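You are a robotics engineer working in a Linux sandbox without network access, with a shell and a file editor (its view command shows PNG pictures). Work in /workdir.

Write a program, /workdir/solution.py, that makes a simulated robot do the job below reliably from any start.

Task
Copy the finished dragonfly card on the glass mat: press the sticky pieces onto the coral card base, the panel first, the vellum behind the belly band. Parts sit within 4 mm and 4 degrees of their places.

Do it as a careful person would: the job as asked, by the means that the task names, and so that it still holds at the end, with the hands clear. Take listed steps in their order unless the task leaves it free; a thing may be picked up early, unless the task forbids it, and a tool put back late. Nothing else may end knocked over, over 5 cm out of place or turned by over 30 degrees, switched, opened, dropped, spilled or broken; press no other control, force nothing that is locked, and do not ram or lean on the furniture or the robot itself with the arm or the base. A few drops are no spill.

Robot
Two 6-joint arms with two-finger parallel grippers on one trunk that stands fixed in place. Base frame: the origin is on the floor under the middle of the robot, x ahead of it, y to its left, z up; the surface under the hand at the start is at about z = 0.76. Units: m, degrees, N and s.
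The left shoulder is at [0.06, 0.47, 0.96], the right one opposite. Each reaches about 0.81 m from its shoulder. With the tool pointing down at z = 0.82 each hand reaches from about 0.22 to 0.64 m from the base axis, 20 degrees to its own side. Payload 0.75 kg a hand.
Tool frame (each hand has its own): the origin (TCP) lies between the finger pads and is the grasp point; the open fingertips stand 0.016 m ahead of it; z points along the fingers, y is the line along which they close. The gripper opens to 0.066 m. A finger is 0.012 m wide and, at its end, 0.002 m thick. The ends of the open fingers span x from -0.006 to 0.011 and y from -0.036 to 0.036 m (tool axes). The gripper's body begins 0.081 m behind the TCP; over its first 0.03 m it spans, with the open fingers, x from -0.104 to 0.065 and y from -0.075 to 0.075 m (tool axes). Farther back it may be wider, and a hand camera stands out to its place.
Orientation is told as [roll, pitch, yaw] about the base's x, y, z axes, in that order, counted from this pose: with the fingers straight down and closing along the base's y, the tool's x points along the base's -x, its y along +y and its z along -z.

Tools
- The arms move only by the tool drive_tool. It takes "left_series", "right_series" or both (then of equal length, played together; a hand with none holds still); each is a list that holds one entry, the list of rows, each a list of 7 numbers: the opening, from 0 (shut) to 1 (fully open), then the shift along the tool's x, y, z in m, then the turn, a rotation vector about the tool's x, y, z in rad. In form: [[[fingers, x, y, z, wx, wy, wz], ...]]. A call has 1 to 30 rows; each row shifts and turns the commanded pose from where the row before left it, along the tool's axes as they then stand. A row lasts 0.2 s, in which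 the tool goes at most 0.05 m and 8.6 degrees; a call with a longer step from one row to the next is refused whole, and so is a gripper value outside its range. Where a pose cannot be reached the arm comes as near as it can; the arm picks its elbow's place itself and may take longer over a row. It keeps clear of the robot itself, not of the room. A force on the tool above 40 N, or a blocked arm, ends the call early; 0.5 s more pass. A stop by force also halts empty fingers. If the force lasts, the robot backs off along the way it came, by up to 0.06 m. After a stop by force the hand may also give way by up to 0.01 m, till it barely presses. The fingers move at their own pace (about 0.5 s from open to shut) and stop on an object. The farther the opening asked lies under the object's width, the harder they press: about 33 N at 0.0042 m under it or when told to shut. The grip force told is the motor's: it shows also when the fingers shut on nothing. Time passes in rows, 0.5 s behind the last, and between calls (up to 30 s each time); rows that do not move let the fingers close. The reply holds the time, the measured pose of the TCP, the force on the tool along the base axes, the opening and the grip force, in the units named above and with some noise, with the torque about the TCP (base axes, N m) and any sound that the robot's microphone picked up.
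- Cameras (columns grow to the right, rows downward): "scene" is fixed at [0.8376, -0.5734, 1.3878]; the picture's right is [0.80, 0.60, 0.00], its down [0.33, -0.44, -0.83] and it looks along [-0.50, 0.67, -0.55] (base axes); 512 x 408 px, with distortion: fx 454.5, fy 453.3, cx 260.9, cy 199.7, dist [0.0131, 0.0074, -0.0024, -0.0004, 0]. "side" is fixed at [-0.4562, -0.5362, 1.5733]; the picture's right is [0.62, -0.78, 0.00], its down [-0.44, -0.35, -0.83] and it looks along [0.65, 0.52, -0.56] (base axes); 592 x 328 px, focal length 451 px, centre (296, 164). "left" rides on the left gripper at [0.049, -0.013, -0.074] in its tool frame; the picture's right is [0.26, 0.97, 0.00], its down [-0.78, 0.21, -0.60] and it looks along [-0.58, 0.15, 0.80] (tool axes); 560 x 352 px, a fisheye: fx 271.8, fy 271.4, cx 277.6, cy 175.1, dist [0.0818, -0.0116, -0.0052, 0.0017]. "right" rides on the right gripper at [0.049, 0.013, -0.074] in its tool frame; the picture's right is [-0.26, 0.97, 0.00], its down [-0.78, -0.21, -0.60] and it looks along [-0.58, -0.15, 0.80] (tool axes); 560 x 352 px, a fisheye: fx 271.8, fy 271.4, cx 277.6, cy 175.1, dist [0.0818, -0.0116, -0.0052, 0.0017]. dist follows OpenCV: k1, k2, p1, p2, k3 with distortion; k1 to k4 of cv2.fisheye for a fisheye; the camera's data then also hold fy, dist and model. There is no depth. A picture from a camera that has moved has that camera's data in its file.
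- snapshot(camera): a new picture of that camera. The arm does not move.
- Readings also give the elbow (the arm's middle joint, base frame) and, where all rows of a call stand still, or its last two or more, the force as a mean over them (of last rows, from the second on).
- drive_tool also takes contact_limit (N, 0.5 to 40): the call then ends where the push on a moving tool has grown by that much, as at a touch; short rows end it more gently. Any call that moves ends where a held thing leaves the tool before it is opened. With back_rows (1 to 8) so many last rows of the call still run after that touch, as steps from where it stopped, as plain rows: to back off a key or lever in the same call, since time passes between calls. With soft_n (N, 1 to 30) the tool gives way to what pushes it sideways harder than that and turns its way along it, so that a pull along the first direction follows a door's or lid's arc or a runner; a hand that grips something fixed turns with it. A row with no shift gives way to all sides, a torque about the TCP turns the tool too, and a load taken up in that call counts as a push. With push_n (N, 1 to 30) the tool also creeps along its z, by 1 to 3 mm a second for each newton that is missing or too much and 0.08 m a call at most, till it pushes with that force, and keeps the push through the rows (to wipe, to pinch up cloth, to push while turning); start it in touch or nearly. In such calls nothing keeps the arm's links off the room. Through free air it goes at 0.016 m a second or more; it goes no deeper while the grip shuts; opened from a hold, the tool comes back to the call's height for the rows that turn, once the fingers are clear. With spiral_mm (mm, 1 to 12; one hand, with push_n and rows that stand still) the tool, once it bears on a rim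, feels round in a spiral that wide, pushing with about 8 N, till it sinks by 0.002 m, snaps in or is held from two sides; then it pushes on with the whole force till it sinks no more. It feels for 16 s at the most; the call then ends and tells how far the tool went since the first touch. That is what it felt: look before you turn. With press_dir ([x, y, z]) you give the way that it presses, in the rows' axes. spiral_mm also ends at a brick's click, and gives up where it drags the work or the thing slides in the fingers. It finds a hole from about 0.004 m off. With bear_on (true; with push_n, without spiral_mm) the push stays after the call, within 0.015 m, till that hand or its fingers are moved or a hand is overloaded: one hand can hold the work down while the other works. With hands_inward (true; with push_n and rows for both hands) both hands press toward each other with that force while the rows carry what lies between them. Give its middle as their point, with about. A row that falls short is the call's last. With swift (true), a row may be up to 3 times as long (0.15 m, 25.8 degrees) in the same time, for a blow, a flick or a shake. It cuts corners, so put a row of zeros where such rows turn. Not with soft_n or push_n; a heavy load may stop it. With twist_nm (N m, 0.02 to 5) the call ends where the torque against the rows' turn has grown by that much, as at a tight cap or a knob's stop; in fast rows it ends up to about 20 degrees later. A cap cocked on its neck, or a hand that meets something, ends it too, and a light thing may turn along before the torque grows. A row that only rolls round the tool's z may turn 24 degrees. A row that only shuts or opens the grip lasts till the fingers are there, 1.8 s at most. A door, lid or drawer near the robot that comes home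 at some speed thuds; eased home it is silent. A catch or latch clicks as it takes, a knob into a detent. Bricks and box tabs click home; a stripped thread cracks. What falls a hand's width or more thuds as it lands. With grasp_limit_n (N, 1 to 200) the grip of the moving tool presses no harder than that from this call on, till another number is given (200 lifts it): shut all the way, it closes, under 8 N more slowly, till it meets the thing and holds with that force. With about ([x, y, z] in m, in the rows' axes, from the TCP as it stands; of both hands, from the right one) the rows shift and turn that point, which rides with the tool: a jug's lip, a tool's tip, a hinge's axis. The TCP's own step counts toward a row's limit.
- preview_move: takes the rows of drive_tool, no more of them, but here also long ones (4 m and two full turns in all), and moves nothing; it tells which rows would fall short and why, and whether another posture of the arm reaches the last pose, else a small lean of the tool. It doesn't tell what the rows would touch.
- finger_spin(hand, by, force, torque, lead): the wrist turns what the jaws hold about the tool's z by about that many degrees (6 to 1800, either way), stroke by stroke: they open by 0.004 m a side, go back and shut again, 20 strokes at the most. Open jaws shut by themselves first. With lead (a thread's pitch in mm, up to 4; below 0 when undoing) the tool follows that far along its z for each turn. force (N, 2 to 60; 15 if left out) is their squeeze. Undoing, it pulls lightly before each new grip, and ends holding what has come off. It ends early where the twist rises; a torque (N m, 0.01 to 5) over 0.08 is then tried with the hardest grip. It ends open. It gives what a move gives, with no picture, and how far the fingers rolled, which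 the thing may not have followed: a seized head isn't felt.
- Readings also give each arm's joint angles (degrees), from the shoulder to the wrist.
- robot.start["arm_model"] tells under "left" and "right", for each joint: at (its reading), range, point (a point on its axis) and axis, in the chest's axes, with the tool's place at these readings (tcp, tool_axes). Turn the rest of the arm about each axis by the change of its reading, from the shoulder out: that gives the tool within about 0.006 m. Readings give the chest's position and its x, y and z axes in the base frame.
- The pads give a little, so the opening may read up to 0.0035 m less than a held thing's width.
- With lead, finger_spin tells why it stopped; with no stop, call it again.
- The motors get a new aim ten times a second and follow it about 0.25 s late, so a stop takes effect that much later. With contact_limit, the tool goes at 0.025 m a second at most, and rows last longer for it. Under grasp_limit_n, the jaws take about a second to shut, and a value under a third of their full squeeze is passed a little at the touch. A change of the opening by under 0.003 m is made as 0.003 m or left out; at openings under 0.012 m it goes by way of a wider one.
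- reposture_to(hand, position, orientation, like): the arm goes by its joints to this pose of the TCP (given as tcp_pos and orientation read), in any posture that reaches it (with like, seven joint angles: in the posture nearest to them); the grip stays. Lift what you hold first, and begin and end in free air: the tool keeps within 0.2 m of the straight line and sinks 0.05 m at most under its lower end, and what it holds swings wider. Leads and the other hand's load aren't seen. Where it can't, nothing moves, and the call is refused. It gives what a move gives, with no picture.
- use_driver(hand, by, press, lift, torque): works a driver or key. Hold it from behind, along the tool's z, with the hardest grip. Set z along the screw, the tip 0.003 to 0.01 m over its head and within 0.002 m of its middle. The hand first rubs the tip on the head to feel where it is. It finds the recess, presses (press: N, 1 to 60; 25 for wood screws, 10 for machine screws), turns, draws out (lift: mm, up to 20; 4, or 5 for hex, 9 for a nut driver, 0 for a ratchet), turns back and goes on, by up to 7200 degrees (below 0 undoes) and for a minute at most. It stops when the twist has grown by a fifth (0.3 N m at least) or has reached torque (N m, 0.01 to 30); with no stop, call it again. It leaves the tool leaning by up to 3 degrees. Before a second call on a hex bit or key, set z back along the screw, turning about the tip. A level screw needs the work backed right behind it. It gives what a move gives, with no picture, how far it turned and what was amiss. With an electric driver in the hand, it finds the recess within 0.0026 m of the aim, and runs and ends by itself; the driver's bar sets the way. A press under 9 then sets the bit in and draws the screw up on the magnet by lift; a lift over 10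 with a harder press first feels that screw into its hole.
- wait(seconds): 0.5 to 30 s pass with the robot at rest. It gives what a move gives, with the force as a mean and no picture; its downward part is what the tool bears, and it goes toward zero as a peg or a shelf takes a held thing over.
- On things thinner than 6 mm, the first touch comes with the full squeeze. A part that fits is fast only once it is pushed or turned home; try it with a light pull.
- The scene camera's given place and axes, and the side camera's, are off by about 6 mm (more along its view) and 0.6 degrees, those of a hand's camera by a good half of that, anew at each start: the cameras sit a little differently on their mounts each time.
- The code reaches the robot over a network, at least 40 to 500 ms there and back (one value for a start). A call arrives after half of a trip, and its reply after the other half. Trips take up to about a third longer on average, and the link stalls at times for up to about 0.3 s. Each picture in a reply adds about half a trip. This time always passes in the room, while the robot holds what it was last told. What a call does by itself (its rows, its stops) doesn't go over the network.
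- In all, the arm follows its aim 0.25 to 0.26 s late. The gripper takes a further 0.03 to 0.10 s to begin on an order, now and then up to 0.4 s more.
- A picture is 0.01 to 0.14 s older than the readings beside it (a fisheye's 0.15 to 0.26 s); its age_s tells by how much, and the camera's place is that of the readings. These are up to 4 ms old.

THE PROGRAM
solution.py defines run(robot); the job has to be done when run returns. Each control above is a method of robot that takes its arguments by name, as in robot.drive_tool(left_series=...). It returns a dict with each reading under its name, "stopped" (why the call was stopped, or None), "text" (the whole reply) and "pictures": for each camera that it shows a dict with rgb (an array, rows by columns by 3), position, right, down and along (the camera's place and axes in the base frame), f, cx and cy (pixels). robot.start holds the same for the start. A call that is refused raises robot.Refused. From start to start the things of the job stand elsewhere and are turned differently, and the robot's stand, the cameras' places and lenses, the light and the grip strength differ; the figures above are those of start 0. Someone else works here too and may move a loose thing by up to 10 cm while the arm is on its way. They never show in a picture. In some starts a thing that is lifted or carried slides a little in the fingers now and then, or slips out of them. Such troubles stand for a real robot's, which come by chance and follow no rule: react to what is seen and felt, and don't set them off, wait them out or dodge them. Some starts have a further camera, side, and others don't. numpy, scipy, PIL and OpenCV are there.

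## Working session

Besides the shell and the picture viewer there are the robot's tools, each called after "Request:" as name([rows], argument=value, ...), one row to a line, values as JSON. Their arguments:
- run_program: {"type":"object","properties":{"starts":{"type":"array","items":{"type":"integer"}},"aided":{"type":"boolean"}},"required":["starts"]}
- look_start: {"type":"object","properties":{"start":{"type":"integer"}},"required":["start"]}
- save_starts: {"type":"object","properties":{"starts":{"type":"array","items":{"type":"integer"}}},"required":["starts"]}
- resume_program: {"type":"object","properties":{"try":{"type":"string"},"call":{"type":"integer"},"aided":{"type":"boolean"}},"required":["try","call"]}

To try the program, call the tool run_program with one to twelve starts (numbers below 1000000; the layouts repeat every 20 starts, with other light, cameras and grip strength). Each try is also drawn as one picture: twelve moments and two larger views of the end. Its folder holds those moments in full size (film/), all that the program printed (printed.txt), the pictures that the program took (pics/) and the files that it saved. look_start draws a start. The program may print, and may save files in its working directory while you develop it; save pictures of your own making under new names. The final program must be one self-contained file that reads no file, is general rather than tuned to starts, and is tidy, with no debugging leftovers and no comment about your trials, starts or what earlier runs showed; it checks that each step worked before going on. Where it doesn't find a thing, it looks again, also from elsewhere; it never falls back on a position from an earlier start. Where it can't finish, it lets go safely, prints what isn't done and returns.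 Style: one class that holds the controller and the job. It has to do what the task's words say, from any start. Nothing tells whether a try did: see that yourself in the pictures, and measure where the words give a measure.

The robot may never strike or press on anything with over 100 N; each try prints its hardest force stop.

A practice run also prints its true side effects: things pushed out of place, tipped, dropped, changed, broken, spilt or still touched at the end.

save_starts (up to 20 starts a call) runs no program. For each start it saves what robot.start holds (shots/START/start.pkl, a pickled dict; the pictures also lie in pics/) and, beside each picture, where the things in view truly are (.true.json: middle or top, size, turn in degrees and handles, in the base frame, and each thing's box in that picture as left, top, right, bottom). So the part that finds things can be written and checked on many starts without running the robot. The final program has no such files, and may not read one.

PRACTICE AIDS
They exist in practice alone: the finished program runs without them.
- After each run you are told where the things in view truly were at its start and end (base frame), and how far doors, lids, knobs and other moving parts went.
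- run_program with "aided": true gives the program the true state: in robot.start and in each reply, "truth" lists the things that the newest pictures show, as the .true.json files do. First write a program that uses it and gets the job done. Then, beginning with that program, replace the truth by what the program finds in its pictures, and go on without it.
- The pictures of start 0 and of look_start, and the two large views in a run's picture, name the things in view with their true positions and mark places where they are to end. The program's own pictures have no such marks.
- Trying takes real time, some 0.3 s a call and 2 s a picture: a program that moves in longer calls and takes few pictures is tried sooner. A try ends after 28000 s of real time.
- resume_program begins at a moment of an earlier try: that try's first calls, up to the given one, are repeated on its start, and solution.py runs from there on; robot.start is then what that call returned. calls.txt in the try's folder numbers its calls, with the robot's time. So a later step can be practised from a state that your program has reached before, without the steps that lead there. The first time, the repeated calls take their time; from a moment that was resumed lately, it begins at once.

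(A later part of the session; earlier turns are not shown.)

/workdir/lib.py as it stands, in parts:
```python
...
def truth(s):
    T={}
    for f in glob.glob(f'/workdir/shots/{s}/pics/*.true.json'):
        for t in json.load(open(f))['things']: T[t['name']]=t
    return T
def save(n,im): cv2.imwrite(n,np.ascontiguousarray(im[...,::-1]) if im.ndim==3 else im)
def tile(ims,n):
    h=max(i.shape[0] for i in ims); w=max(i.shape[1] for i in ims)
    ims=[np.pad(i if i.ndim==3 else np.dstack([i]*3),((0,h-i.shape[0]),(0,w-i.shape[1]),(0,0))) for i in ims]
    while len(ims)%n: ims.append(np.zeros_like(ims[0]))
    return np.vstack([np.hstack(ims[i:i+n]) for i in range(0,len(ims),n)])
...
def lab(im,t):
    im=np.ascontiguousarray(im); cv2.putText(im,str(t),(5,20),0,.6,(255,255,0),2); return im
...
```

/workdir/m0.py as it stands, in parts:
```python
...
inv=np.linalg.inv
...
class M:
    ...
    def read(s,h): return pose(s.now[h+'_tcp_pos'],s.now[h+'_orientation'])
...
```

View /workdir/v/a.png

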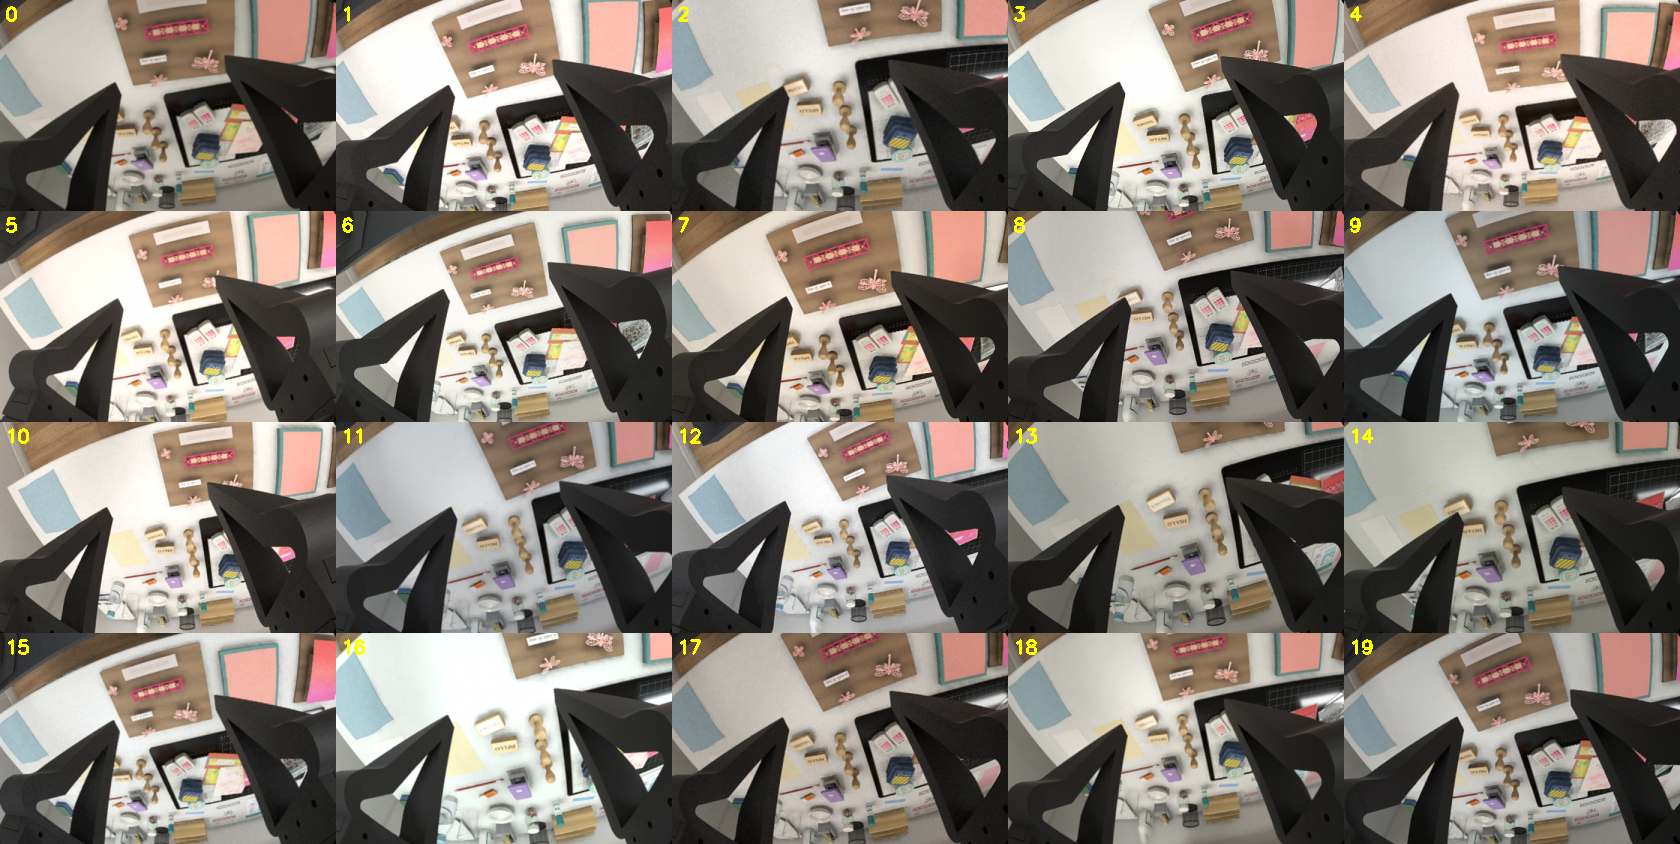

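```bash
cd /workdir && cat > core.py <<'EOF'
from types import SimpleNamespace

import cv2
import numpy as np
from numpy.linalg import inv, norm
from scipy.spatial.transform import Rotation

HANDS = ('left', 'right')
JOINTS = [0, 1, 3, 4, 5, 6]
MM, DEG = 0.001, np.pi / 180
TABLE = 0.76
FULL_OPENING = 66 * MM

# Outlines of the die-cuts in tenths of a millimetre, counter-clockwise round their middles.
BUTTERFLY = """-44,124 -70,103 -84,74 -78,46 -54,12 -59,8 -92,11 -109,2 -120,-15 -126,-37 -110,-58 -86,-68
    -70,-67 -46,-52 -40,-53 -34,-63 -36,-85 -32,-101 -13,-119 12,-124 34,-109 42,-90 41,-68 24,-40 32,-36
    74,-44 100,-36 118,-16 126,6 126,25 112,44 80,60 64,60 22,41 18,47 22,78 10,100 -18,120"""
SMALL_DRAGONFLY = """193,136 180,141 142,140 106,123 65,91 29,50 21,49 4,64 -16,60 -22,50 -20,33 -25,26
    -100,32 -143,22 -168,9 -192,-18 -194,-35 -179,-47 -149,-55 -125,-55 -84,-46 -81,-53 -99,-83 -103,-123
    -95,-139 -80,-141 -50,-128 -30,-110 -6,-62 -3,-34 5,-28 12,-34 40,-96 51,-133 60,-141 74,-141 82,-133
    82,-121 70,-105 35,-29 35,-13 44,-13 84,-37 126,-46 181,-38 192,-31 194,-22 173,1 146,14 99,21 38,11
    32,25 41,31 109,46 149,68 187,109"""
LARGE_DRAGONFLY = """-249,256 -255,228 -253,209 -238,166 -216,130 -252,115 -263,99 -256,88 -238,76 -221,72
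    -217,64 -275,43 -293,27 -293,15 -281,2 -250,-15 -212,-25 -176,-27 -173,-34 -180,-49 -172,-57 -150,-59
    -126,-54 -80,-24 -70,-27 -136,-212 -154,-233 -156,-247 -148,-261 -128,-267 -111,-257 -108,-227 -44,-62
    -38,-57 -30,-62 -27,-81 -17,-100 14,-123 34,-120 42,-104 41,-85 48,-81 98,-118 151,-137 173,-138
    211,-128 213,-117 205,-86 209,-82 241,-83 248,-77 243,-63 211,-28 273,-3 293,19 283,47 265,67 231,89
    170,105 87,96 10,71 5,79 23,90 32,105 25,132 11,141 -3,142 -19,135 -30,120 -38,119 -82,198 -126,241
    -153,256 -187,266 -223,267"""

# A finger's silhouette as its camera sees it, in mm (tool axes, y counted outward from the pad).
FINGER_EDGES = [((8.15, 2.43, 14.51), (15.54, 17.99, -21.86)),
                ((3.84, 0, 15.5), (-1.19, 0, 15.1)),
                ((-1.84, -0.05, 14.56), (-16.5, 4.02, -25.95))]
FINGER_MIDDLE = (3, 8, -2)


def frame(rotation, origin):
    return np.vstack([np.column_stack([rotation, origin]), [0, 0, 0, 1]])


def rotation(vector):
    return cv2.Rodrigues(np.array(vector, float))[0]


def shift(x=0.0, y=0.0, z=0.0):
    return frame(np.eye(3), [x, y, z])


def turn(x=0.0, y=0.0, z=0.0):
    return frame(rotation([x, y, z]), [0, 0, 0])


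def step_of(pose):
    """A pose as shift and rotation vector."""
    return np.r_[pose[:3, 3], Rotation.from_matrix(pose[:3, :3]).as_rotvec()]


def pose_of(step):
    return frame(rotation(step[3:]), step[:3])


def carry(pose, points):
    return points @ pose[:3, :3].T + pose[:3, 3]


def unit(vectors):
    return vectors / (norm(vectors, axis=-1, keepdims=True) + 1e-12)


def tool_pose(position, orientation):
    return frame(Rotation.from_euler('xyz', orientation, degrees=True).as_matrix() * [-1, 1, -1], position)


def rectangle(width, height):
    return np.array([(1, 1), (-1, 1), (-1, -1), (1, -1)]) * [width / 2 * MM, height / 2 * MM]


def die_cut(text):
    return np.array([pair.split(',') for pair in text.split()], float) * MM / 10


class CardMaker:
    def __init__(self, robot):
        self.robot = robot
        self.now = robot.start
        self.arms = {hand: self.make_arm(hand) for hand in HANDS}
        self.things = {}
        self.slots = {}
        self.doubt = np.zeros((0, 0))
        for hand in HANDS:
            self.add_unknown((hand, 'joints'), np.array([1, 1, 1, 3, 3, 3]) * DEG)
            self.add_unknown((hand, 'camera'), np.repeat([4 * MM, 0.4 * DEG], 3))
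        self.add_thing('card', rectangle(133, 181), (1, -1, 0), 4)
        self.add_thing('board', rectangle(240, 200), (0, 0, -1), 5)
        self.add_thing('panel', rectangle(123, 173), (1, -1, 0), 4)
        self.add_thing('vellum', rectangle(123, 27), (0, 0, 1), 2)
        self.add_thing('band', rectangle(123, 27), (0.5, -1, 0), 2)
        self.add_thing('label', rectangle(55, 13.5), (0, 0, 1), 1.2)
        self.add_thing('large dragonfly', die_cut(LARGE_DRAGONFLY), (0, 1, 0), 2)
        self.add_thing('small dragonfly', die_cut(SMALL_DRAGONFLY), (0, 1, 0), 1.3)
        self.add_thing('butterfly', die_cut(BUTTERFLY), (0, 1, 0), 1)
        self.add_unknown('fingers', np.zeros(6))

    # ---------------------------------------------------------------- kinematics

    def make_arm(self, hand):
        model = self.now['arm_model'][hand]
        chest = np.array(self.now['chest position'])
        picture = self.now['pictures'][hand]
        axes = np.array([picture['right'], picture['down'], picture['along']]).T
        camera = frame(Rotation.from_matrix(axes).as_matrix(), picture['position'])
        return SimpleNamespace(
            at=np.radians(model['at'])[JOINTS], limits=np.radians(model['range'])[JOINTS],
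            points=np.array(model['point'])[JOINTS] + chest, axes=unit(np.array(model['axis'])[JOINTS]),
            tool=frame(Rotation.from_matrix(np.array(model['tool_axes']).T).as_matrix(), model['tcp'] + chest),
            mount=inv(self.reading(hand)) @ camera, offsets=np.zeros(6),
            aim=self.reading(hand), grip=1.0, way=np.zeros(6),
            slack=np.radians([[0, -0.4, 0.25, 0.3, -0.3, -0.1], [0.15, 1.1, 0.3, 0, 0, 0]]).T,
            slack_doubt=np.array([np.diag([0.5, width]) ** 2 for width in (0.1, 0.4, 0.15, 0, 0, 0)]) * DEG ** 2)

    def reading(self, hand):
        return tool_pose(self.now[hand + '_tcp_pos'], self.now[hand + '_orientation'])

    def forward(self, hand, angles):
        """The tool's pose at these joint angles, and its Jacobian."""
        arm = self.arms[hand]
        pose, points, axes = np.eye(4), [], []
        for point, axis, angle in zip(arm.points, arm.axes, angles - arm.at):
            points.append(carry(pose, point))
            axes.append(pose[:3, :3] @ axis)
            swing = rotation(axis * angle)
            pose = pose @ frame(swing, point - swing @ point)
        pose = pose @ arm.tool
        return pose, np.hstack([np.cross(axes, pose[:3, 3] - points), axes]).T

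    @staticmethod
    def gap(start, goal):
        """The shift and the turn, along the base's axes, from one pose to another."""
        return np.r_[goal[:3, 3] - start[:3, 3], step_of(goal @ inv(start))[3:]]

    def inverse(self, hand, goal, angles):
        low, high = self.arms[hand].limits.T
        for _ in range(50):
            pose, jacobian = self.forward(hand, angles)
            error = self.gap(pose, goal)
            if np.abs(error).max() < 1e-5:
                return angles
            change = np.linalg.solve(jacobian.T @ jacobian + 1e-6 * np.eye(6), jacobian.T @ error)
            angles = np.clip(angles + change * min(1, 0.3 / np.abs(change).max()), low, high)
        raise RuntimeError(f'the {hand} hand cannot reach {goal[:3, 3].round(3)}')

    def angles(self, hand):
        """The joint readings, sharpened by the finer reading of the tool's pose."""
        angles = np.radians(self.now[hand + '_joint angles'])[JOINTS]
        pose, jacobian = self.forward(hand, angles)
        weight = np.repeat([7.0, 1.2], 3)
        system = np.vstack([jacobian * weight[:, None], np.eye(6)])
        target = np.r_[self.gap(pose, self.reading(hand)) * weight, np.zeros(6)]
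        return angles + np.linalg.lstsq(system, target, rcond=None)[0]

    def tool(self, hand):
        """Where the tool truly is, as far as the pictures have shown."""
        return self.forward(hand, self.angles(hand) + self.arms[hand].offsets)[0]

    # ---------------------------------------------------------------- motion

    def command(self, hand, aims, **options):
        arm, rows = self.arms[hand], []
        for aim in aims:
            step = step_of(inv(arm.aim) @ aim)
            count = int(max(1, np.ceil(norm(step[:3]) / 0.048), np.ceil(norm(step[3:]) / 0.145)))
            step /= count
            rows += [[arm.grip, *rotation(step[3:] * i).T @ step[:3], *step[3:]] for i in range(count)]
            arm.aim = aim
        for first in range(0, len(rows), 30):
            series = [np.array(rows[first:first + 30]).tolist()]
            self.now = self.robot.drive_tool(**{hand + '_series': series}, **options)
            if self.now['stopped']:
                arm.aim = self.reading(hand)
                return False
        return True

    def follow(self, hand, path, free=True):
        """Lead the joints through a list of readings, aiming ahead of them by their slack."""
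        arm = self.arms[hand]
        start = mark = self.angles(hand)
        aims, run = [], np.zeros(6)
        for angles in path:
            moves = np.abs(angles - mark) > 0.03 * DEG
            way = np.where(moves, np.sign(angles - mark), arm.way)
            run = np.where(way == arm.way, run, 0) + moves * np.abs(angles - mark)
            arm.way, mark = way, np.where(moves, angles, mark)
            aimed = angles + arm.slack[:, 0] + way * arm.slack[:, 1]
            aims.append(self.forward(hand, aimed)[0])
        done = self.command(hand, aims + aims[-1:])
        if done and free:
            self.learn_slack(hand, aimed, self.angles(hand) - start, run)
        return done

    def learn_slack(self, hand, aimed, moved, run):
        """A joint rests short of its aim by a sag plus its friction; track both for each joint."""
        arm = self.arms[hand]
        travel = 0.02 * DEG + 0.012 * norm(moved[1:3]) + 0.004 * norm(moved)
        for joint, seen in enumerate(aimed - self.angles(hand)):
            sticky = arm.slack[joint, 1] > 0
            row = np.array([1, arm.way[joint]])
            doubt = arm.slack_doubt[joint] + np.diag([1, 0.1 * sticky]) * travel ** 2
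            surprise = seen - row @ arm.slack[joint]
            if sticky and abs(moved[joint]) < 0.03 * DEG and run[joint] > 0:
                arm.slack[joint] += np.array([arm.way[joint], 0.5]) * min(run[joint], 0.1 * DEG) / 2
            elif not sticky or run[joint] > 0:
                gain = doubt @ row / (row @ doubt @ row + ((0.08 if joint < 3 else 0.25) * DEG) ** 2)
                arm.slack[joint] += gain * surprise
                doubt = doubt - np.outer(gain, row @ doubt)
            arm.slack_doubt[joint] = doubt

    def travel(self, hand, goal):
        """Go through free air, turning each joint evenly."""
        start, offsets = self.angles(hand), self.arms[hand].offsets
        end = self.inverse(hand, goal, start + offsets) - offsets
        count = int(np.abs(end - start).max() / (4.5 * DEG)) + 1
        return self.follow(hand, np.linspace(start, end, count + 1)[1:])

    def line(self, hand, goal, pace=15 * MM, free=True):
        """Go along a straight line, by at most pace a row."""
        offsets = self.arms[hand].offsets
        angles, start, path = self.angles(hand) + offsets, self.tool(hand), []
        gap = self.gap(start, goal)
        count = int(max(norm(gap[:3]), norm(gap[3:]) * 0.2) / pace) + 1
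        for part in np.linspace(0, 1, count + 1)[1:]:
            pose = frame(rotation(gap[3:] * part) @ start[:3, :3], start[:3, 3] + gap[:3] * part)
            angles = self.inverse(hand, pose, angles)
            path.append(angles - offsets)
        return self.follow(hand, path, free)

    def settle(self, hand, goal, within=1.0 * MM, tries=6):
        for _ in range(tries):
            gap = self.gap(self.tool(hand), goal)
            if norm(gap[:3]) < within and norm(gap[3:]) < 0.7 * DEG:
                return True
            self.line(hand, goal)
        return False

    def set_grip(self, hand, opening, force=200):
        arm = self.arms[hand]
        arm.grip = float(np.clip(opening / FULL_OPENING, 0, 1))
        self.command(hand, [arm.aim], grasp_limit_n=force)
        return self.now[hand + '_gripper_width']

    # ---------------------------------------------------------------- what is known of hands and things

    def add_unknown(self, name, spread):
        self.slots[name] = slice(len(self.doubt), len(self.doubt) + 6)
        self.doubt = np.pad(self.doubt, (0, 6))
        self.loosen(name, spread)

    def loosen(self, name, spread):
        slot = self.slots[name]
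        self.doubt[slot, slot] += np.diag(np.square(spread))

    def add_thing(self, name, corners, colour, spacing):
        """A flat thing is known by its outline and by the mix of colours that is higher inside it."""
        ring = np.vstack([corners, corners[:1]])
        along = np.r_[0, np.cumsum(norm(np.diff(ring, axis=0), axis=1))]
        marks = np.arange(0.5, along[-1] / MM / spacing) * spacing * MM
        before, points, after = (np.column_stack([np.interp(marks + lead, along, ring[:, 0]),
                                                  np.interp(marks + lead, along, ring[:, 1]), 0 * marks])
                                 for lead in (-0.6 * MM, 0, 0.6 * MM))
        smooth = norm(after - before, axis=1) > 1.1 * MM
        tangents = unit(after - before)[smooth]
        self.things[name] = SimpleNamespace(
            name=name, corners=corners, colour=np.float32(colour), points=points[smooth], tangents=tangents,
            normals=np.cross(tangents, [0, 0, 1]), pose=np.eye(4), holder=None)
        self.add_unknown(name, np.zeros(6))

    def put(self, name, pose, spread, holder=None):
        """Start afresh on a thing's pose, which counts from its holder's tool or from the base."""
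        slot = self.slots[name]
        self.doubt[slot, :] = self.doubt[:, slot] = 0
        self.loosen(name, spread)
        self.things[name].pose, self.things[name].holder = pose, holder

    def where(self, name):
        thing = self.things[name]
        return self.tool(thing.holder) @ thing.pose if thing.holder else thing.pose

    def fingers(self, view):
        points, tangents, normals = [], [], []
        for side in ([1, 1, 1], [1, -1, 1]):
            for start, end in np.array(FINGER_EDGES) * MM:
                line = np.linspace(start, end, int(norm(end - start) / (2.2 * MM)) + 4)
                points.append((line + [0, view.opening / 2, 0]) * side)
                tangents.append(np.tile(unit(end - start), (len(line), 1)) * side)
                normals.append(unit(line - np.array(FINGER_MIDDLE) * MM) * side)
        return SimpleNamespace(name='fingers', colour=np.float32([-1, 0, 0]), points=np.vstack(points),
                               tangents=np.vstack(tangents), normals=np.vstack(normals),
                               pose=np.eye(4), holder=view.hand)

    def correct(self, change):
        for hand, arm in self.arms.items():
            arm.offsets = arm.offsets + change[self.slots[hand, 'joints']]
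            arm.mount = arm.mount @ pose_of(change[self.slots[hand, 'camera']])
        for name, thing in self.things.items():
            thing.pose = thing.pose @ pose_of(change[self.slots[name]])

    # ---------------------------------------------------------------- seeing

    def snap(self, hand):
        picture = self.robot.snapshot(camera=hand)['pictures'][hand]
        return self.make_view(hand, picture)

    def make_view(self, hand, picture):
        rgb = picture['rgb'].astype(np.float32)
        soft = cv2.GaussianBlur(rgb, (0, 0), 1)
        top = soft.max(axis=2)
        gripper = np.uint8((top < 90) & (top - soft.min(axis=2) < 0.2 * top + 3))
        gripper = cv2.dilate(cv2.morphologyEx(gripper, cv2.MORPH_OPEN, np.ones((5, 5))), np.ones((7, 7)))
        self.loosen((hand, 'joints'), np.array([0.03, 0.03, 0.03, 0.1, 0.1, 0.1]) * DEG)
        return SimpleNamespace(hand=hand, lens=picture, rgb=rgb, clear=np.float32(1 - gripper),
                               angles={h: self.angles(h) for h in HANDS}, opening=self.now[hand + '_gripper_width'])

    def stance(self, view, hand):
        return self.forward(hand, view.angles[hand] + self.arms[hand].offsets)

    def camera(self, view):
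        return self.stance(view, view.hand)[0] @ self.arms[view.hand].mount

    def seen_at(self, view, thing):
        return self.stance(view, thing.holder)[0] @ thing.pose if thing.holder else thing.pose

    @staticmethod
    def project(view, points):
        """Pixels of points that are given in the fisheye camera's frame."""
        lens = view.lens
        radius = norm(points[..., :2], axis=-1) + 1e-12
        angle = np.minimum(np.arctan2(radius, points[..., 2]), 1.3)
        scale = angle * np.polyval([*lens['dist'][::-1], 1], angle ** 2) / radius
        return points[..., :2] * scale[..., None] * [lens['f'], lens['fy']] + [lens['cx'], lens['cy']]

    @staticmethod
    def sample(image, pixels):
        pixels = pixels.astype(np.float32)
        return cv2.remap(image, pixels[..., 0], pixels[..., 1], cv2.INTER_LINEAR)

    def find_edges(self, view, thing, reach):
        """Across each point of the outline, the steepest fall in the thing's colour within reach."""
        pose = inv(self.camera(view)) @ self.seen_at(view, thing)
        pixels, ahead, outward = (self.project(view, carry(pose, thing.points + 1e-4 * lead))
                                  for lead in (0, thing.tangents, thing.normals))
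        ahead = unit(ahead - pixels)
        across = ahead[:, ::-1] * [-1, 1]
        across *= np.sign(np.sum(across * (outward - pixels), axis=1, keepdims=True))
        offsets = np.arange(-reach - 1.5, reach + 1.6, 0.5)
        probes = pixels[:, None] + offsets[:, None] * across[:, None]
        image = view.rgb @ thing.colour
        profile = sum(self.sample(image, probes + side * ahead[:, None]) for side in (-1, 0, 1)) / 3
        clear = np.ones_like(view.clear) if thing.name == 'fingers' else view.clear
        free = self.sample(clear, probes) > 0.99
        fall = np.where(free[:, :-4] & free[:, 4:], profile[:, :-4] - profile[:, 4:], np.nan)
        offsets = offsets[2:-2]
        best = np.nan_to_num(fall * np.exp(-0.5 * (offsets / (reach + 1)) ** 2))[:, 1:-1].argmax(axis=1) + 1
        before, peak, after = (fall[np.arange(len(best)), best + i] for i in (-1, 0, 1))
        found = (peak > 5) & (before + after < 2 * peak - 1e-3) & (np.abs(before - after) < 2 * (2 * peak - before - after))
        if found.any():
            found &= peak > 0.25 * np.median(peak[found])
        place = offsets[best][found] + 0.25 * (before - after)[found] / (before + after - 2 * peak)[found]
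        return SimpleNamespace(thing=thing, points=thing.points[found], across=across[found], miss=place,
                               pixels=pixels[found] + place[:, None] * across[found],
                               in_view=np.isfinite(fall[:, len(offsets) // 2]).sum())

    def edge_equations(self, view, edges):
        """How far the found edges lie from the expected ones, and how that hangs on each unknown."""
        camera, pose = self.camera(view), self.seen_at(view, edges.thing)
        points = carry(pose, edges.points)
        miss, *nudged = (np.sum((edges.pixels - self.project(view, carry(inv(camera), points + nudge)))
                                * edges.across, axis=1) for nudge in np.vstack([np.zeros(3), 1e-5 * np.eye(3)]))
        slope = (miss - np.array(nudged)).T / 1e-5

        def about(origin, axes):
            return np.hstack([slope @ axes, np.cross(points - origin[:3, 3], slope) @ axes])

        rows = np.zeros((len(points), len(self.doubt)))
        rows[:, self.slots[edges.thing.name]] += about(pose, pose[:3, :3])
        rows[:, self.slots[view.hand, 'camera']] -= about(camera, camera[:3, :3])
        for hand, sign in ((view.hand, -1), (edges.thing.holder, 1)):
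            if hand:
                tool, jacobian = self.stance(view, hand)
                rows[:, self.slots[hand, 'joints']] += sign * about(tool, np.eye(3)) @ jacobian
        return rows, miss

    def fit(self, view, thing, reach=6, share=0.6, least=0.25):
        """Fit hands and things to one outline (an iterated Kalman step); undone if the outline isn't there."""
        kept = [(arm, arm.offsets, arm.mount) for arm in self.arms.values()]
        poses = {name: other.pose for name, other in self.things.items()}
        total, spread = np.zeros(len(self.doubt)), np.eye(len(self.doubt))
        for span in [r for r in (20, 13, 9, 6, 4, 3, 2, 2) if r <= reach]:
            edges = self.find_edges(view, thing, span)
            for _ in range(3):
                rows, miss = self.edge_equations(view, edges)
                weight = 1 / (1 + (miss / (0.3 * span)) ** 2) / 0.8 ** 2
                spread = np.eye(len(total)) + self.doubt @ (rows.T * weight) @ rows
                change = np.linalg.solve(spread, self.doubt @ (rows.T * weight) @ (miss + rows @ total)) - total
                self.correct(change)
                total += change
        edges = self.find_edges(view, thing, 2)
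        hits = np.sum(np.abs(edges.miss) < 0.9)
        self.last = (hits, edges.in_view, len(thing.points))
        if hits >= max(share * edges.in_view, least * len(thing.points)):
            self.doubt = np.linalg.solve(spread, self.doubt)
            self.doubt = (self.doubt + self.doubt.T) / 2
            return True
        for arm, offsets, mount in kept:
            arm.offsets, arm.mount = offsets, mount
        for name, pose in poses.items():
            self.things[name].pose = pose
        return False

    def search(self, view, thing, plane, span, yaws, grain, apart=()):
        """Slide and turn the outline over a plane; the pose at which the picture's edges suit it best."""
        size = int(norm(thing.corners, axis=1).max() / grain) + 2
        xs, ys = (np.arange(-n, n + 1) * grain for n in (np.array(span) / grain).astype(int) + size)
        grid = carry(plane, np.stack([*np.meshgrid(xs, ys), np.zeros((len(ys), len(xs)))], axis=-1))
        pixels = self.project(view, carry(inv(self.camera(view)), grid))
        image = cv2.GaussianBlur(self.sample(view.rgb @ thing.colour, pixels), (0, 0), 1.2)
        clear = self.sample(view.clear, pixels) > 0.99
        for name in apart:
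            other = self.things[name]
            clear &= np.any(np.abs(carry(inv(other.pose), grid)[..., :2]) > other.corners.max(axis=0) + 10 * MM, axis=-1)
        slope = np.dstack(np.gradient(image)[::-1]) * cv2.erode(np.uint8(clear), np.ones((5, 5)))[..., None]
        slope /= norm(slope, axis=2, keepdims=True) + 3
        best = (-1, plane)
        for yaw in yaws:
            cells = np.round(carry(turn(z=yaw), thing.points) / grain).astype(int) + size
            stencil = np.zeros((2 * size + 1, 2 * size + 1, 2), np.float32)
            np.add.at(stencil, (cells[:, 1], cells[:, 0]), -carry(turn(z=yaw), thing.normals)[:, :2] / len(cells))
            _, score, _, (column, row) = cv2.minMaxLoc(cv2.matchTemplate(np.float32(slope), stencil, cv2.TM_CCORR))
            if score > best[0]:
                best = (score, plane @ shift(xs[column + size], ys[row + size]) @ turn(z=yaw))
        return best

    def align_camera(self, view):
        """Find how the hand's camera sits by the outline of the hand's own fingers."""
        arm, fingers = self.arms[view.hand], self.fingers(view)
        image = cv2.GaussianBlur(np.log(view.rgb.max(axis=2) + 10), (0, 0), 1.5)
        steps = np.arange(-10, 10.1, 1) * MM
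        shifts = np.stack(np.meshgrid(steps, steps, steps[::2]), axis=-1).reshape(-1, 1, 3)
        inside, outside = (self.sample(image, self.project(view, carry(inv(arm.mount), fingers.points + lead) - shifts))
                           for lead in (-1.5 * MM * fingers.normals, 1.5 * MM * fingers.normals))
        best = shifts[np.tanh(2 * (outside - inside)).sum(axis=1).argmax(), 0]
        mount, arm.mount = arm.mount, arm.mount @ shift(*best)
        if self.fit(view, fingers, 9):
            return True
        arm.mount = mount
        return False
EOF
cat > dev.py <<'EOF'

import pickle, json
np.set_printoptions(precision=2, suppress=True, linewidth=200)
def rpy_of(T): return Rotation.from_matrix(T[:3,:3]*[-1,1,-1]).as_euler('xyz',degrees=True)
def show(T): return np.r_[T[:3,3]*1e3,Rotation.from_matrix(T[:3,:3]).as_euler('xyz',degrees=True)]
def showt(T): return np.r_[T[:3,3]*1e3,rpy_of(T)]
def mmdeg(g): return np.r_[g[:3]/MM,g[3:]/DEG]
def overlay(m,view,things,k=2):
    im=cv2.resize(view.lens['rgb'],None,fx=k,fy=k,interpolation=cv2.INTER_CUBIC)
    for t in things:
        t=m.fingers(view) if t=='fingers' else m.things[t]
        for u in m.project(view,carry(inv(m.camera(view))@m.seen_at(view,t),t.points)):
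            cv2.circle(im,tuple(int(round(v*k+(k-1)/2)) for v in u),1,(0,255,0),-1)
    return im
EOF
cat > t10.py <<'EOF'
exec(open('core.py').read()+open('dev.py').read())
import lib,time
ims=[]
for s in range(20):
    m=CardMaker(SimpleNamespace(start=lib.start(s)))
    for h in HANDS:
        v=m.make_view(h,m.now['pictures'][h]); E=m.arms[h].mount; t=time.time(); ok=m.align_camera(v)
        print(s,h,ok,m.last,mmdeg(step_of(inv(E)@m.arms[h].mount)),round(time.time()-t,2))
        if not ok or s==0: ims.append(lib.lab(overlay(m,v,['fingers'],1),s))
lib.save('v/a.png',lib.tile(ims,3))
EOF
python t10.py
```

```text
0 left True (np.int64(94), np.int64(102), 102) [-0.13  0.2   3.09 -0.21  0.31  0.15] 0.12
0 right True (np.int64(94), np.int64(102), 102) [-2.06  0.8   4.92 -0.11 -0.04  0.24] 0.1
1 left True (np.int64(93), np.int64(102), 102) [ 0.75  1.    1.32 -0.14  0.55 -0.21] 0.09
1 right True (np.int64(94), np.int64(102), 102) [ 0.57  0.48 -0.23 -0.04 -0.02  0.01] 0.1
2 left True (np.int64(83), np.int64(102), 102) [ 0.85 -1.83 -1.07  0.29 -0.02 -0.46] 0.1
2 right False (np.int64(51), np.int64(102), 102) [ 0.  0.  0. -0.  0. -0.] 0.1
3 left True (np.int64(89), np.int64(102), 102) [-1.58  1.87 -5.23 -0.02  0.21  0.22] 0.1
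3 right True (np.int64(96), np.int64(102), 102) [ 1.97  3.   -1.9   0.24  0.1   0.05] 0.1
4 left True (np.int64(92), np.int64(102), 102) [2.61 3.71 0.29 0.04 0.22 0.16] 0.1
4 right True (np.int64(95), np.int64(102), 102) [ 2.49  2.39  4.67 -0.17  0.09  0.4 ] 0.1
5 left True (np.int64(95), np.int64(102), 102) [ 0.05  4.55  4.24 -0.07  0.13 -0.16] 0.1
5 right True (np.int64(94), np.int64(102), 102) [-0.58  0.26 -6.99 -0.03 -0.12 -0.2 ] 0.1
6 left True (np.int64(84), np.int64(102), 102) [-4.46 -1.35  2.51 -0.21  0.27 -0.17] 0.1
6 right True (np.int64(95), np.int64(102), 102) [ 3.35  4.97  1.81 -0.37 -0.01 -0.02] 0.1
7 left True (np.int64(93), np.int64(102), 102) [-1.46 -0.07 -1.53  0.08  0.48 -0.16] 0.1
7 right True (np.int64(95), np.int64(102), 102) [-1.36  0.46  0.11  0.04 -0.07 -0.03] 0.1
8 left True (np.int64(84), np.int64(102), 102) [ 0.22  4.22  1.21 -0.58 -0.15  0.2 ] 0.1
8 right True (np.int64(68), np.int64(102), 102) [-3.7  -1.02  0.87 -0.14  0.14  0.21] 0.1
9 left True (np.int64(90), np.int64(102), 102) [-0.11  2.11  0.11 -0.33 -0.03 -0.33] 0.1
9 right True (np.int64(95), np.int64(102), 102) [ 2.94  2.86  4.3  -0.19 -0.03  0.08] 0.11
10 left True (np.int64(94), np.int64(102), 102) [-4.33  1.6  -3.24 -0.    0.21  0.11] 0.11
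10 right True (np.int64(95), np.int64(102), 102) [ 4.42  0.77 -2.72 -0.16  0.37 -0.09] 0.1
11 left True (np.int64(85), np.int64(102), 102) [-1.92  0.28  2.26 -0.14  0.41  0.11] 0.1
11 right True (np.int64(82), np.int64(102), 102) [-2.58 -0.65  4.17 -0.1  -0.02 -0.2 ] 0.1
12 left True (np.int64(90), np.int64(102), 102) [-1.32 -2.09  2.91 -0.46  0.27  0.04] 0.1
12 right True (np.int64(94), np.int64(102), 102) [ 0.66  4.7  -2.57 -0.2   0.08 -0.  ] 0.1
13 left True (np.int64(92), np.int64(102), 102) [-4.94  0.91 -5.17 -0.17 -0.02  0.56] 0.1
13 right True (np.int64(65), np.int64(102), 102) [-1.48 -1.54 11.37 -0.17  0.16 -0.56] 0.1
14 left True (np.int64(88), np.int64(102), 102) [-2.75  3.33 -4.72  0.03  0.03 -0.03] 0.1
14 right False (np.int64(59), np.int64(102), 102) [-0. -0.  0. -0.  0.  0.] 0.1
15 left True (np.int64(89), np.int64(102), 102) [-1.02  1.83 -7.93  0.12 -0.06  0.27] 0.1
15 right True (np.int64(94), np.int64(102), 102) [ 0.33 -0.11 -2.92  0.09 -0.06  0.32] 0.1
16 left True (np.int64(93), np.int64(102), 102) [-2.59  4.36 -5.54  0.12  0.12 -0.15] 0.1
16 right False (np.int64(55), np.int64(102), 102) [-0. -0.  0. -0. -0. -0.] 0.1
17 left True (np.int64(85), np.int64(102), 102) [-0.09  0.41 -5.8   0.41  0.2  -0.07] 0.1
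17 right True (np.int64(84), np.int64(102), 102) [1.39 0.13 2.86 0.04 0.1  0.08] 0.11
18 left True (np.int64(95), np.int64(102), 102) [-2.19 -0.02  2.03  0.07  0.29  0.03] 0.1
18 right False (np.int64(60), np.int64(102), 102) [-0. -0.  0.  0.  0.  0.] 0.1
19 left True (np.int64(88), np.int64(102), 102) [ 0.69  0.09 -5.07 -0.14  0.14  0.1 ] 0.1
19 right True (np.int64(94), np.int64(102), 102) [-1.5  -0.97  7.89 -0.31 -0.2  -0.15] 0.09
```

```bash
cd /workdir && cat >> dev.py <<'EOF'
class Spy:
    def __init__(s,robot): s.r=robot; s.start=robot.start; s.Refused=robot.Refused; s.log=[('start',{},robot.start,None)]; s.m=None; s.truth={}; s.note(robot.start)
    def note(s,r):
        for t in r.get('truth') or []: s.truth[t['name']]=t
    def __getattr__(s,n):
        def call(**kw):
            r=getattr(s.r,n)(**kw); s.note(r)
            st={h:dict(aim=a.aim.copy(),way=a.way.copy(),slack=a.slack.copy(),offsets=a.offsets.copy(),mount=a.mount.copy()) for h,a in s.m.arms.items()} if s.m else None
            if st: st['things']={n:(t.pose.copy(),t.holder) for n,t in s.m.things.items()}
            s.log.append((n,kw,r,st))
            if r.get('stopped'): print('STOPPED',len(s.log)-1,r['stopped'])
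            return r
        return call
    def dump(s): pickle.dump(s.log,open('log.pkl','wb'))
TN={'card':'coral card base','board':'topper board','panel':'embossed coral panel','vellum':'vellum strip','band':'pearled belly band','label':'sentiment label','butterfly':'die-cut butterfly','small dragonfly':'small dragonfly','large dragonfly':'large dragonfly'}
def tr(spy,n):
    t=spy.truth.get(TN[n]); return t and (t['centre'],t['yaw'],t['tilt'],t['foot_top_z'])
_n=[0]
def keep(m,view,things,tag=''):
    _n[0]+=1; cv2.imwrite('o%02d_%s.png'%(_n[0],tag),overlay(m,view,things)[...,::-1])
def level(x,y,z,yaw=-90): return shift(x,y,z)@turn(z=yaw*DEG)
FLAT=np.array([10*MM,10*MM,0.1*MM,0.05*DEG,0.05*DEG,3*DEG])
SEAT={'vellum':(0,-75,16),'band':(0,-20,16.3),'label':(55,35,18.3),'butterfly':(98,-50,19.8),'small dragonfly':(52,84,19.8),'large dragonfly':(-52,56,19.8)}
def resync(m,h,pos,ori):
    T=tool_pose(pos,ori); q=m.inverse(h,T,m.angles(h)); like=np.insert(np.degrees(q),2,0)
    m.now=m.robot.reposture_to(hand=h,position=list(pos),orientation=list(ori),like=like.tolist()); m.arms[h].aim=T
def survey_right(m):
    h='right'
    resync(m,h,[.38,-.24,.98],[0,30,-90])
    v=m.snap(h); print('fingers',m.align_camera(v),m.last)
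    sc,P=m.search(v,m.things['board'],level(.39,-.25,.766),(.12,.2),np.arange(-20,21,3)*DEG,2*MM)
    m.put('board',P,FLAT); print('board',sc,m.fit(v,m.things['board'],13),m.last,show(m.where('board')))
    keep(m,v,['board','fingers'],'survey')
def lean(T,tip=30,yaw=0):
    # tool pose over a level frame T (local x right, y away): closing along local y, fingers lean to the left
    return T@turn(z=(90+yaw)*DEG)@tool_pose([0,0,0],[0,tip,-90])
TIP=np.array([-1.7,0,15.6])*MM
EOF
cat > e7.py <<'EOF'
def run(robot):
    spy=Spy(robot); m=CardMaker(spy); spy.m=m; h='right'
    try:
        survey_right(m)
        print('resync',mmdeg(m.gap(m.reading(h),m.arms[h].aim)),np.degrees(m.inverse(h,m.arms[h].aim,m.angles(h))-m.angles(h)))
        B=m.where('board')
        for off in ((0,0,.12),(-.05,0,.08),(.05,.03,.07)):
            m.travel(h,lean(m.where('board')@shift(*off))); v=m.snap(h); m.fit(v,m.fingers(v),4)
            print(m.fit(v,m.things['board'],13),m.last,show(m.where('board')),np.degrees(m.arms[h].offsets))
        for n,s in SEAT.items():
            m.put(n,m.where('board')@shift(*np.array(s)*MM),FLAT*[.1,.1,2,1,1,.5]); print(n,m.fit(v,m.things[n],4),m.last,show(inv(m.where('board'))@m.where(n)))
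        keep(m,v,['board','fingers',*SEAT],'board')
        n='label'
        m.set_grip(h,.03)
        G=lambda dz:lean(m.where(n)@shift(z=dz))@shift(*-TIP)
        m.travel(h,G(.015)); print(m.settle(h,G(.012)))
        v=m.snap(h); print(m.fit(v,m.things[n],4),m.last); keep(m,v,['board','fingers',*SEAT],'hover')
        m.line(h,G(-.003),5*MM); print(mmdeg(m.gap(G(-.003),m.tool(h)))); m.settle(h,G(-.003)); print(mmdeg(m.gap(G(-.003),m.tool(h))))
        v=m.snap(h); keep(m,v,['board','fingers',*SEAT],'down')
        print('grip',m.set_grip(h,0,3),m.now['text'])
        m.put(n,inv(m.tool(h))@m.where(n),FLAT*[.1,.1,5,20,20,.5],h)
        v=m.snap(h); keep(m,v,['fingers',n],'shut'); print(tr(spy,n))
        m.line(h,shift(z=.03)@m.tool(h),5*MM)
        v=m.snap(h); print(m.fit(v,m.things[n],6),m.last,show(m.where(n))); keep(m,v,['fingers',n],'lift'); print(tr(spy,n),m.now['right_gripper_width'])
        for pitch in (0,10,20,25,30,35,40):
          for x,y,z,yaw in ((.30,.284,.80,0),(.30,.1,.782,0),(.30,-.1,.782,0),(.30,.284,.80,-40),(.30,.1,.782,-40)):
            T=tool_pose([x,y,z],[0,0,yaw]); T[:3,:3]=T[:3,:3]@turn(y=0)[:3,:3]
            z_=np.array([np.cos(pitch*DEG)*np.cos(yaw*DEG),np.cos(pitch*DEG)*np.sin(yaw*DEG),-np.sin(pitch*DEG)])
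            for sg in (1,-1):
                x_=sg*np.array([-np.sin(yaw*DEG),np.cos(yaw*DEG),0]); T=frame(np.c_[x_,np.cross(z_,x_),z_],[x,y,z])
                st=step_of(inv(m.arms['left'].aim)@T)
                try: r=robot.preview_move(left_series=[[[.3,*map(float,st)]]]); txt=r['text']
                except robot.Refused as e: txt='REF '+str(e)
                print(pitch,x,y,z,yaw,sg,txt.replace('\n',' ')[:400],file=open('pre.txt','a'))
    finally: spy.dump()
EOF
cat core.py dev.py e7.py > solution.py
```

```text
(no output)
```

Request:
run_program(starts=[0], aided=true)

```text
start 0: the program ran to its end; ended at 59 s after 88 calls; force stops 0; side effects: dc words is still touched; picture: runs/010_start0/film.png
truly, at the start (base frame, m): embossed coral panel middle [0.377, 0.284, 0.799], turned -90.0 degrees; vellum strip middle [0.296, -0.127, 0.782], turned -95.0 degrees; pearled belly band middle [0.351, -0.132, 0.783], turned -95.0 degrees; sentiment label middle [0.401, -0.192, 0.783], turned -95.0 degrees; die-cut butterfly middle [0.312, -0.227, 0.784], turned -95.0 degrees; small dragonfly middle [0.45, -0.194, 0.784], turned -95.0 degrees; large dragonfly middle [0.432, -0.088, 0.784], turned -95.0 degrees; topper board middle [0.371, -0.134, 0.771], turned -95.0 degrees; coral card base middle [0.385, 0.1, 0.777], turned -90.0 degrees; card platform middle [0.385, 0.1, 0.769], turned -90.0 degrees; yellow blending tool middle [0.56, -0.255, 0.796], turned -90.0 degrees; pink dye pad lid middle [0.586, -0.105, 0.778], turned -67.0 degrees; pink dye ink pad middle [0.586, -0.105, 0.773], turned -67.0 degrees; coral dye pad lid middle [0.602, -0.143, 0.778], turned -67.0 degrees; panel board middle [0.377, 0.284, 0.779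], turned -90.0 degrees; coral dye ink pad middle [0.602, -0.143, 0.773], turned -67.0 degrees
truly, at the end (base frame, m): embossed coral panel middle [0.377, 0.284, 0.799], turned -90.0 degrees; vellum strip middle [0.297, -0.127, 0.782], turned -95.0 degrees; pearled belly band middle [0.351, -0.132, 0.783], turned -95.0 degrees; sentiment label middle [0.408, -0.191, 0.821], turned -95.0 degrees; die-cut butterfly middle [0.313, -0.227, 0.784], turned -95.0 degrees; small dragonfly middle [0.45, -0.194, 0.784], turned -95.0 degrees; large dragonfly middle [0.432, -0.088, 0.784], turned -95.0 degrees; topper board middle [0.371, -0.134, 0.771], turned -95.0 degrees; yellow blending tool middle [0.56, -0.255, 0.796], turned -90.0 degrees; pink dye pad lid middle [0.586, -0.105, 0.778], turned -67.0 degrees; coral dye pad lid middle [0.602, -0.143, 0.778], turned -67.0 degrees; pink dye ink pad middle [0.586, -0.105, 0.773], turned -67.0 degrees; coral dye ink pad middle [0.602, -0.143, 0.773], turned -67.0 degrees; wooden stamp middle [0.535, -0.355, 0.772], turned -82.0 degrees; pink blending tool middle [0.63, -0.255, 0.796], turned -90.0 degrees; wooden stamp middle [0.6, -0.34, 0.772], turned -96.0 degrees
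truly, parts that move: orange card flap turns from 0 (shut) to 178 (open) degrees: -0 at the start, -0 to -0 on the way, -0 at the end
fingers True (np.int64(92), np.int64(102), 102)
board 0.331206738948822 True (np.int64(87), np.int64(88), 176) [ 363.94 -134.3   766.     -0.      0.    -95.01]
resync [ 0.9  -0.4  13.7   1.4  -1.84 -0.73] [-0.35 -2.1   0.29  0.77 -0.45 -0.13]
True (np.int64(100), np.int64(102), 176) [ 374.68 -133.61  766.     -0.     -0.01  -95.63] [ 0.91  0.35 -0.27 -2.39 -1.02  1.03]
True (np.int64(73), np.int64(83), 176) [ 374.05 -133.9   766.     -0.      0.    -95.23] [ 1.01  0.34 -0.33 -2.58 -0.97  0.69]
True (np.int64(50), np.int64(72), 176) [ 375.39 -134.34  766.      0.01    0.01  -95.08] [ 0.87  0.36 -0.37 -2.61 -0.86  0.37]
vellum False (np.int64(59), np.int64(113), 148) [  0. -75.  16.   0.   0.  -0.]
band True (np.int64(108), np.int64(109), 148) [  0.12 -19.67  16.56  -0.03   0.01   0.24]
label True (np.int64(113), np.int64(113), 113) [55.17 35.06 18.38  0.    0.    0.14]
butterfly True (np.int64(23), np.int64(28), 88) [ 98.58 -49.13  19.8    0.    -0.    -0.07]
small dragonfly False (np.int64(8), np.int64(9), 126) [52.  84.  19.8 -0.   0.   0. ]
large dragonfly False (np.int64(0), np.int64(0), 117) [-52.   56.   19.8  -0.    0.    0. ]
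True
True (np.int64(88), np.int64(88), 113)
[ 0.61 -0.18 -0.65  0.03  0.18 -0.05]
[ 0.61 -0.18 -0.65  0.03  0.18 -0.05]
grip 0.0131 time_s: 21.9
left_tcp_pos: [0.265, 0.1183, 1.0846]
left_orientation: [0.8, 0.3, -0.1]
left_ft_force: [-0.1, 0.7, -0.8]
left_mean force: [-0.34, 0.66, -0.39]
left_wrist_torque: [-0.08, 0.02, -0.04]
left_gripper_width: 0.0659
left_grasp_force: 0.0
left_joint angles: [59.9, 10.4, 0.0, 72.0, -0.1, 98.5, 59.7]
left_elbow: [0.117, 0.373, 1.244]
right_tcp_pos: [0.4065, -0.1997, 0.7989]
right_orientation: [-2.1, 31.8, -98.4]
right_ft_force: [-4.3, 0.2, 4.4]
right_mean force: [-1.17, -0.24, 4.29]
right_wrist_torque: [-0.03, -0.22, -0.16]
right_gripper_width: 0.0131
right_grasp_force: 4.0
right_joint angles: [26.0, 26.6, 0.0, 114.4, 54.4, 34.1, 78.9]
right_elbow: [0.2291, -0.3879, 1.202]
right joints allow a turn about the tool's z of: [90.0, -250.0]
chest position: [0.0001, 0.0, 0.9601]
chest axes: [[1.0, 0.0, 0.0], [0.0, 1.0, -0.0001], [0.0, 0.0001, 1.0]]
([0.401, -0.192, 0.783], -95.0, 0, [0.782, 0.785])
True (np.int64(40), np.int64(40), 113) [ 408.39 -192.99  814.06    0.12    0.21  -95.12]
([0.404, -0.193, 0.813], -95.0, 0, [0.812, 0.814]) 0.0131
```

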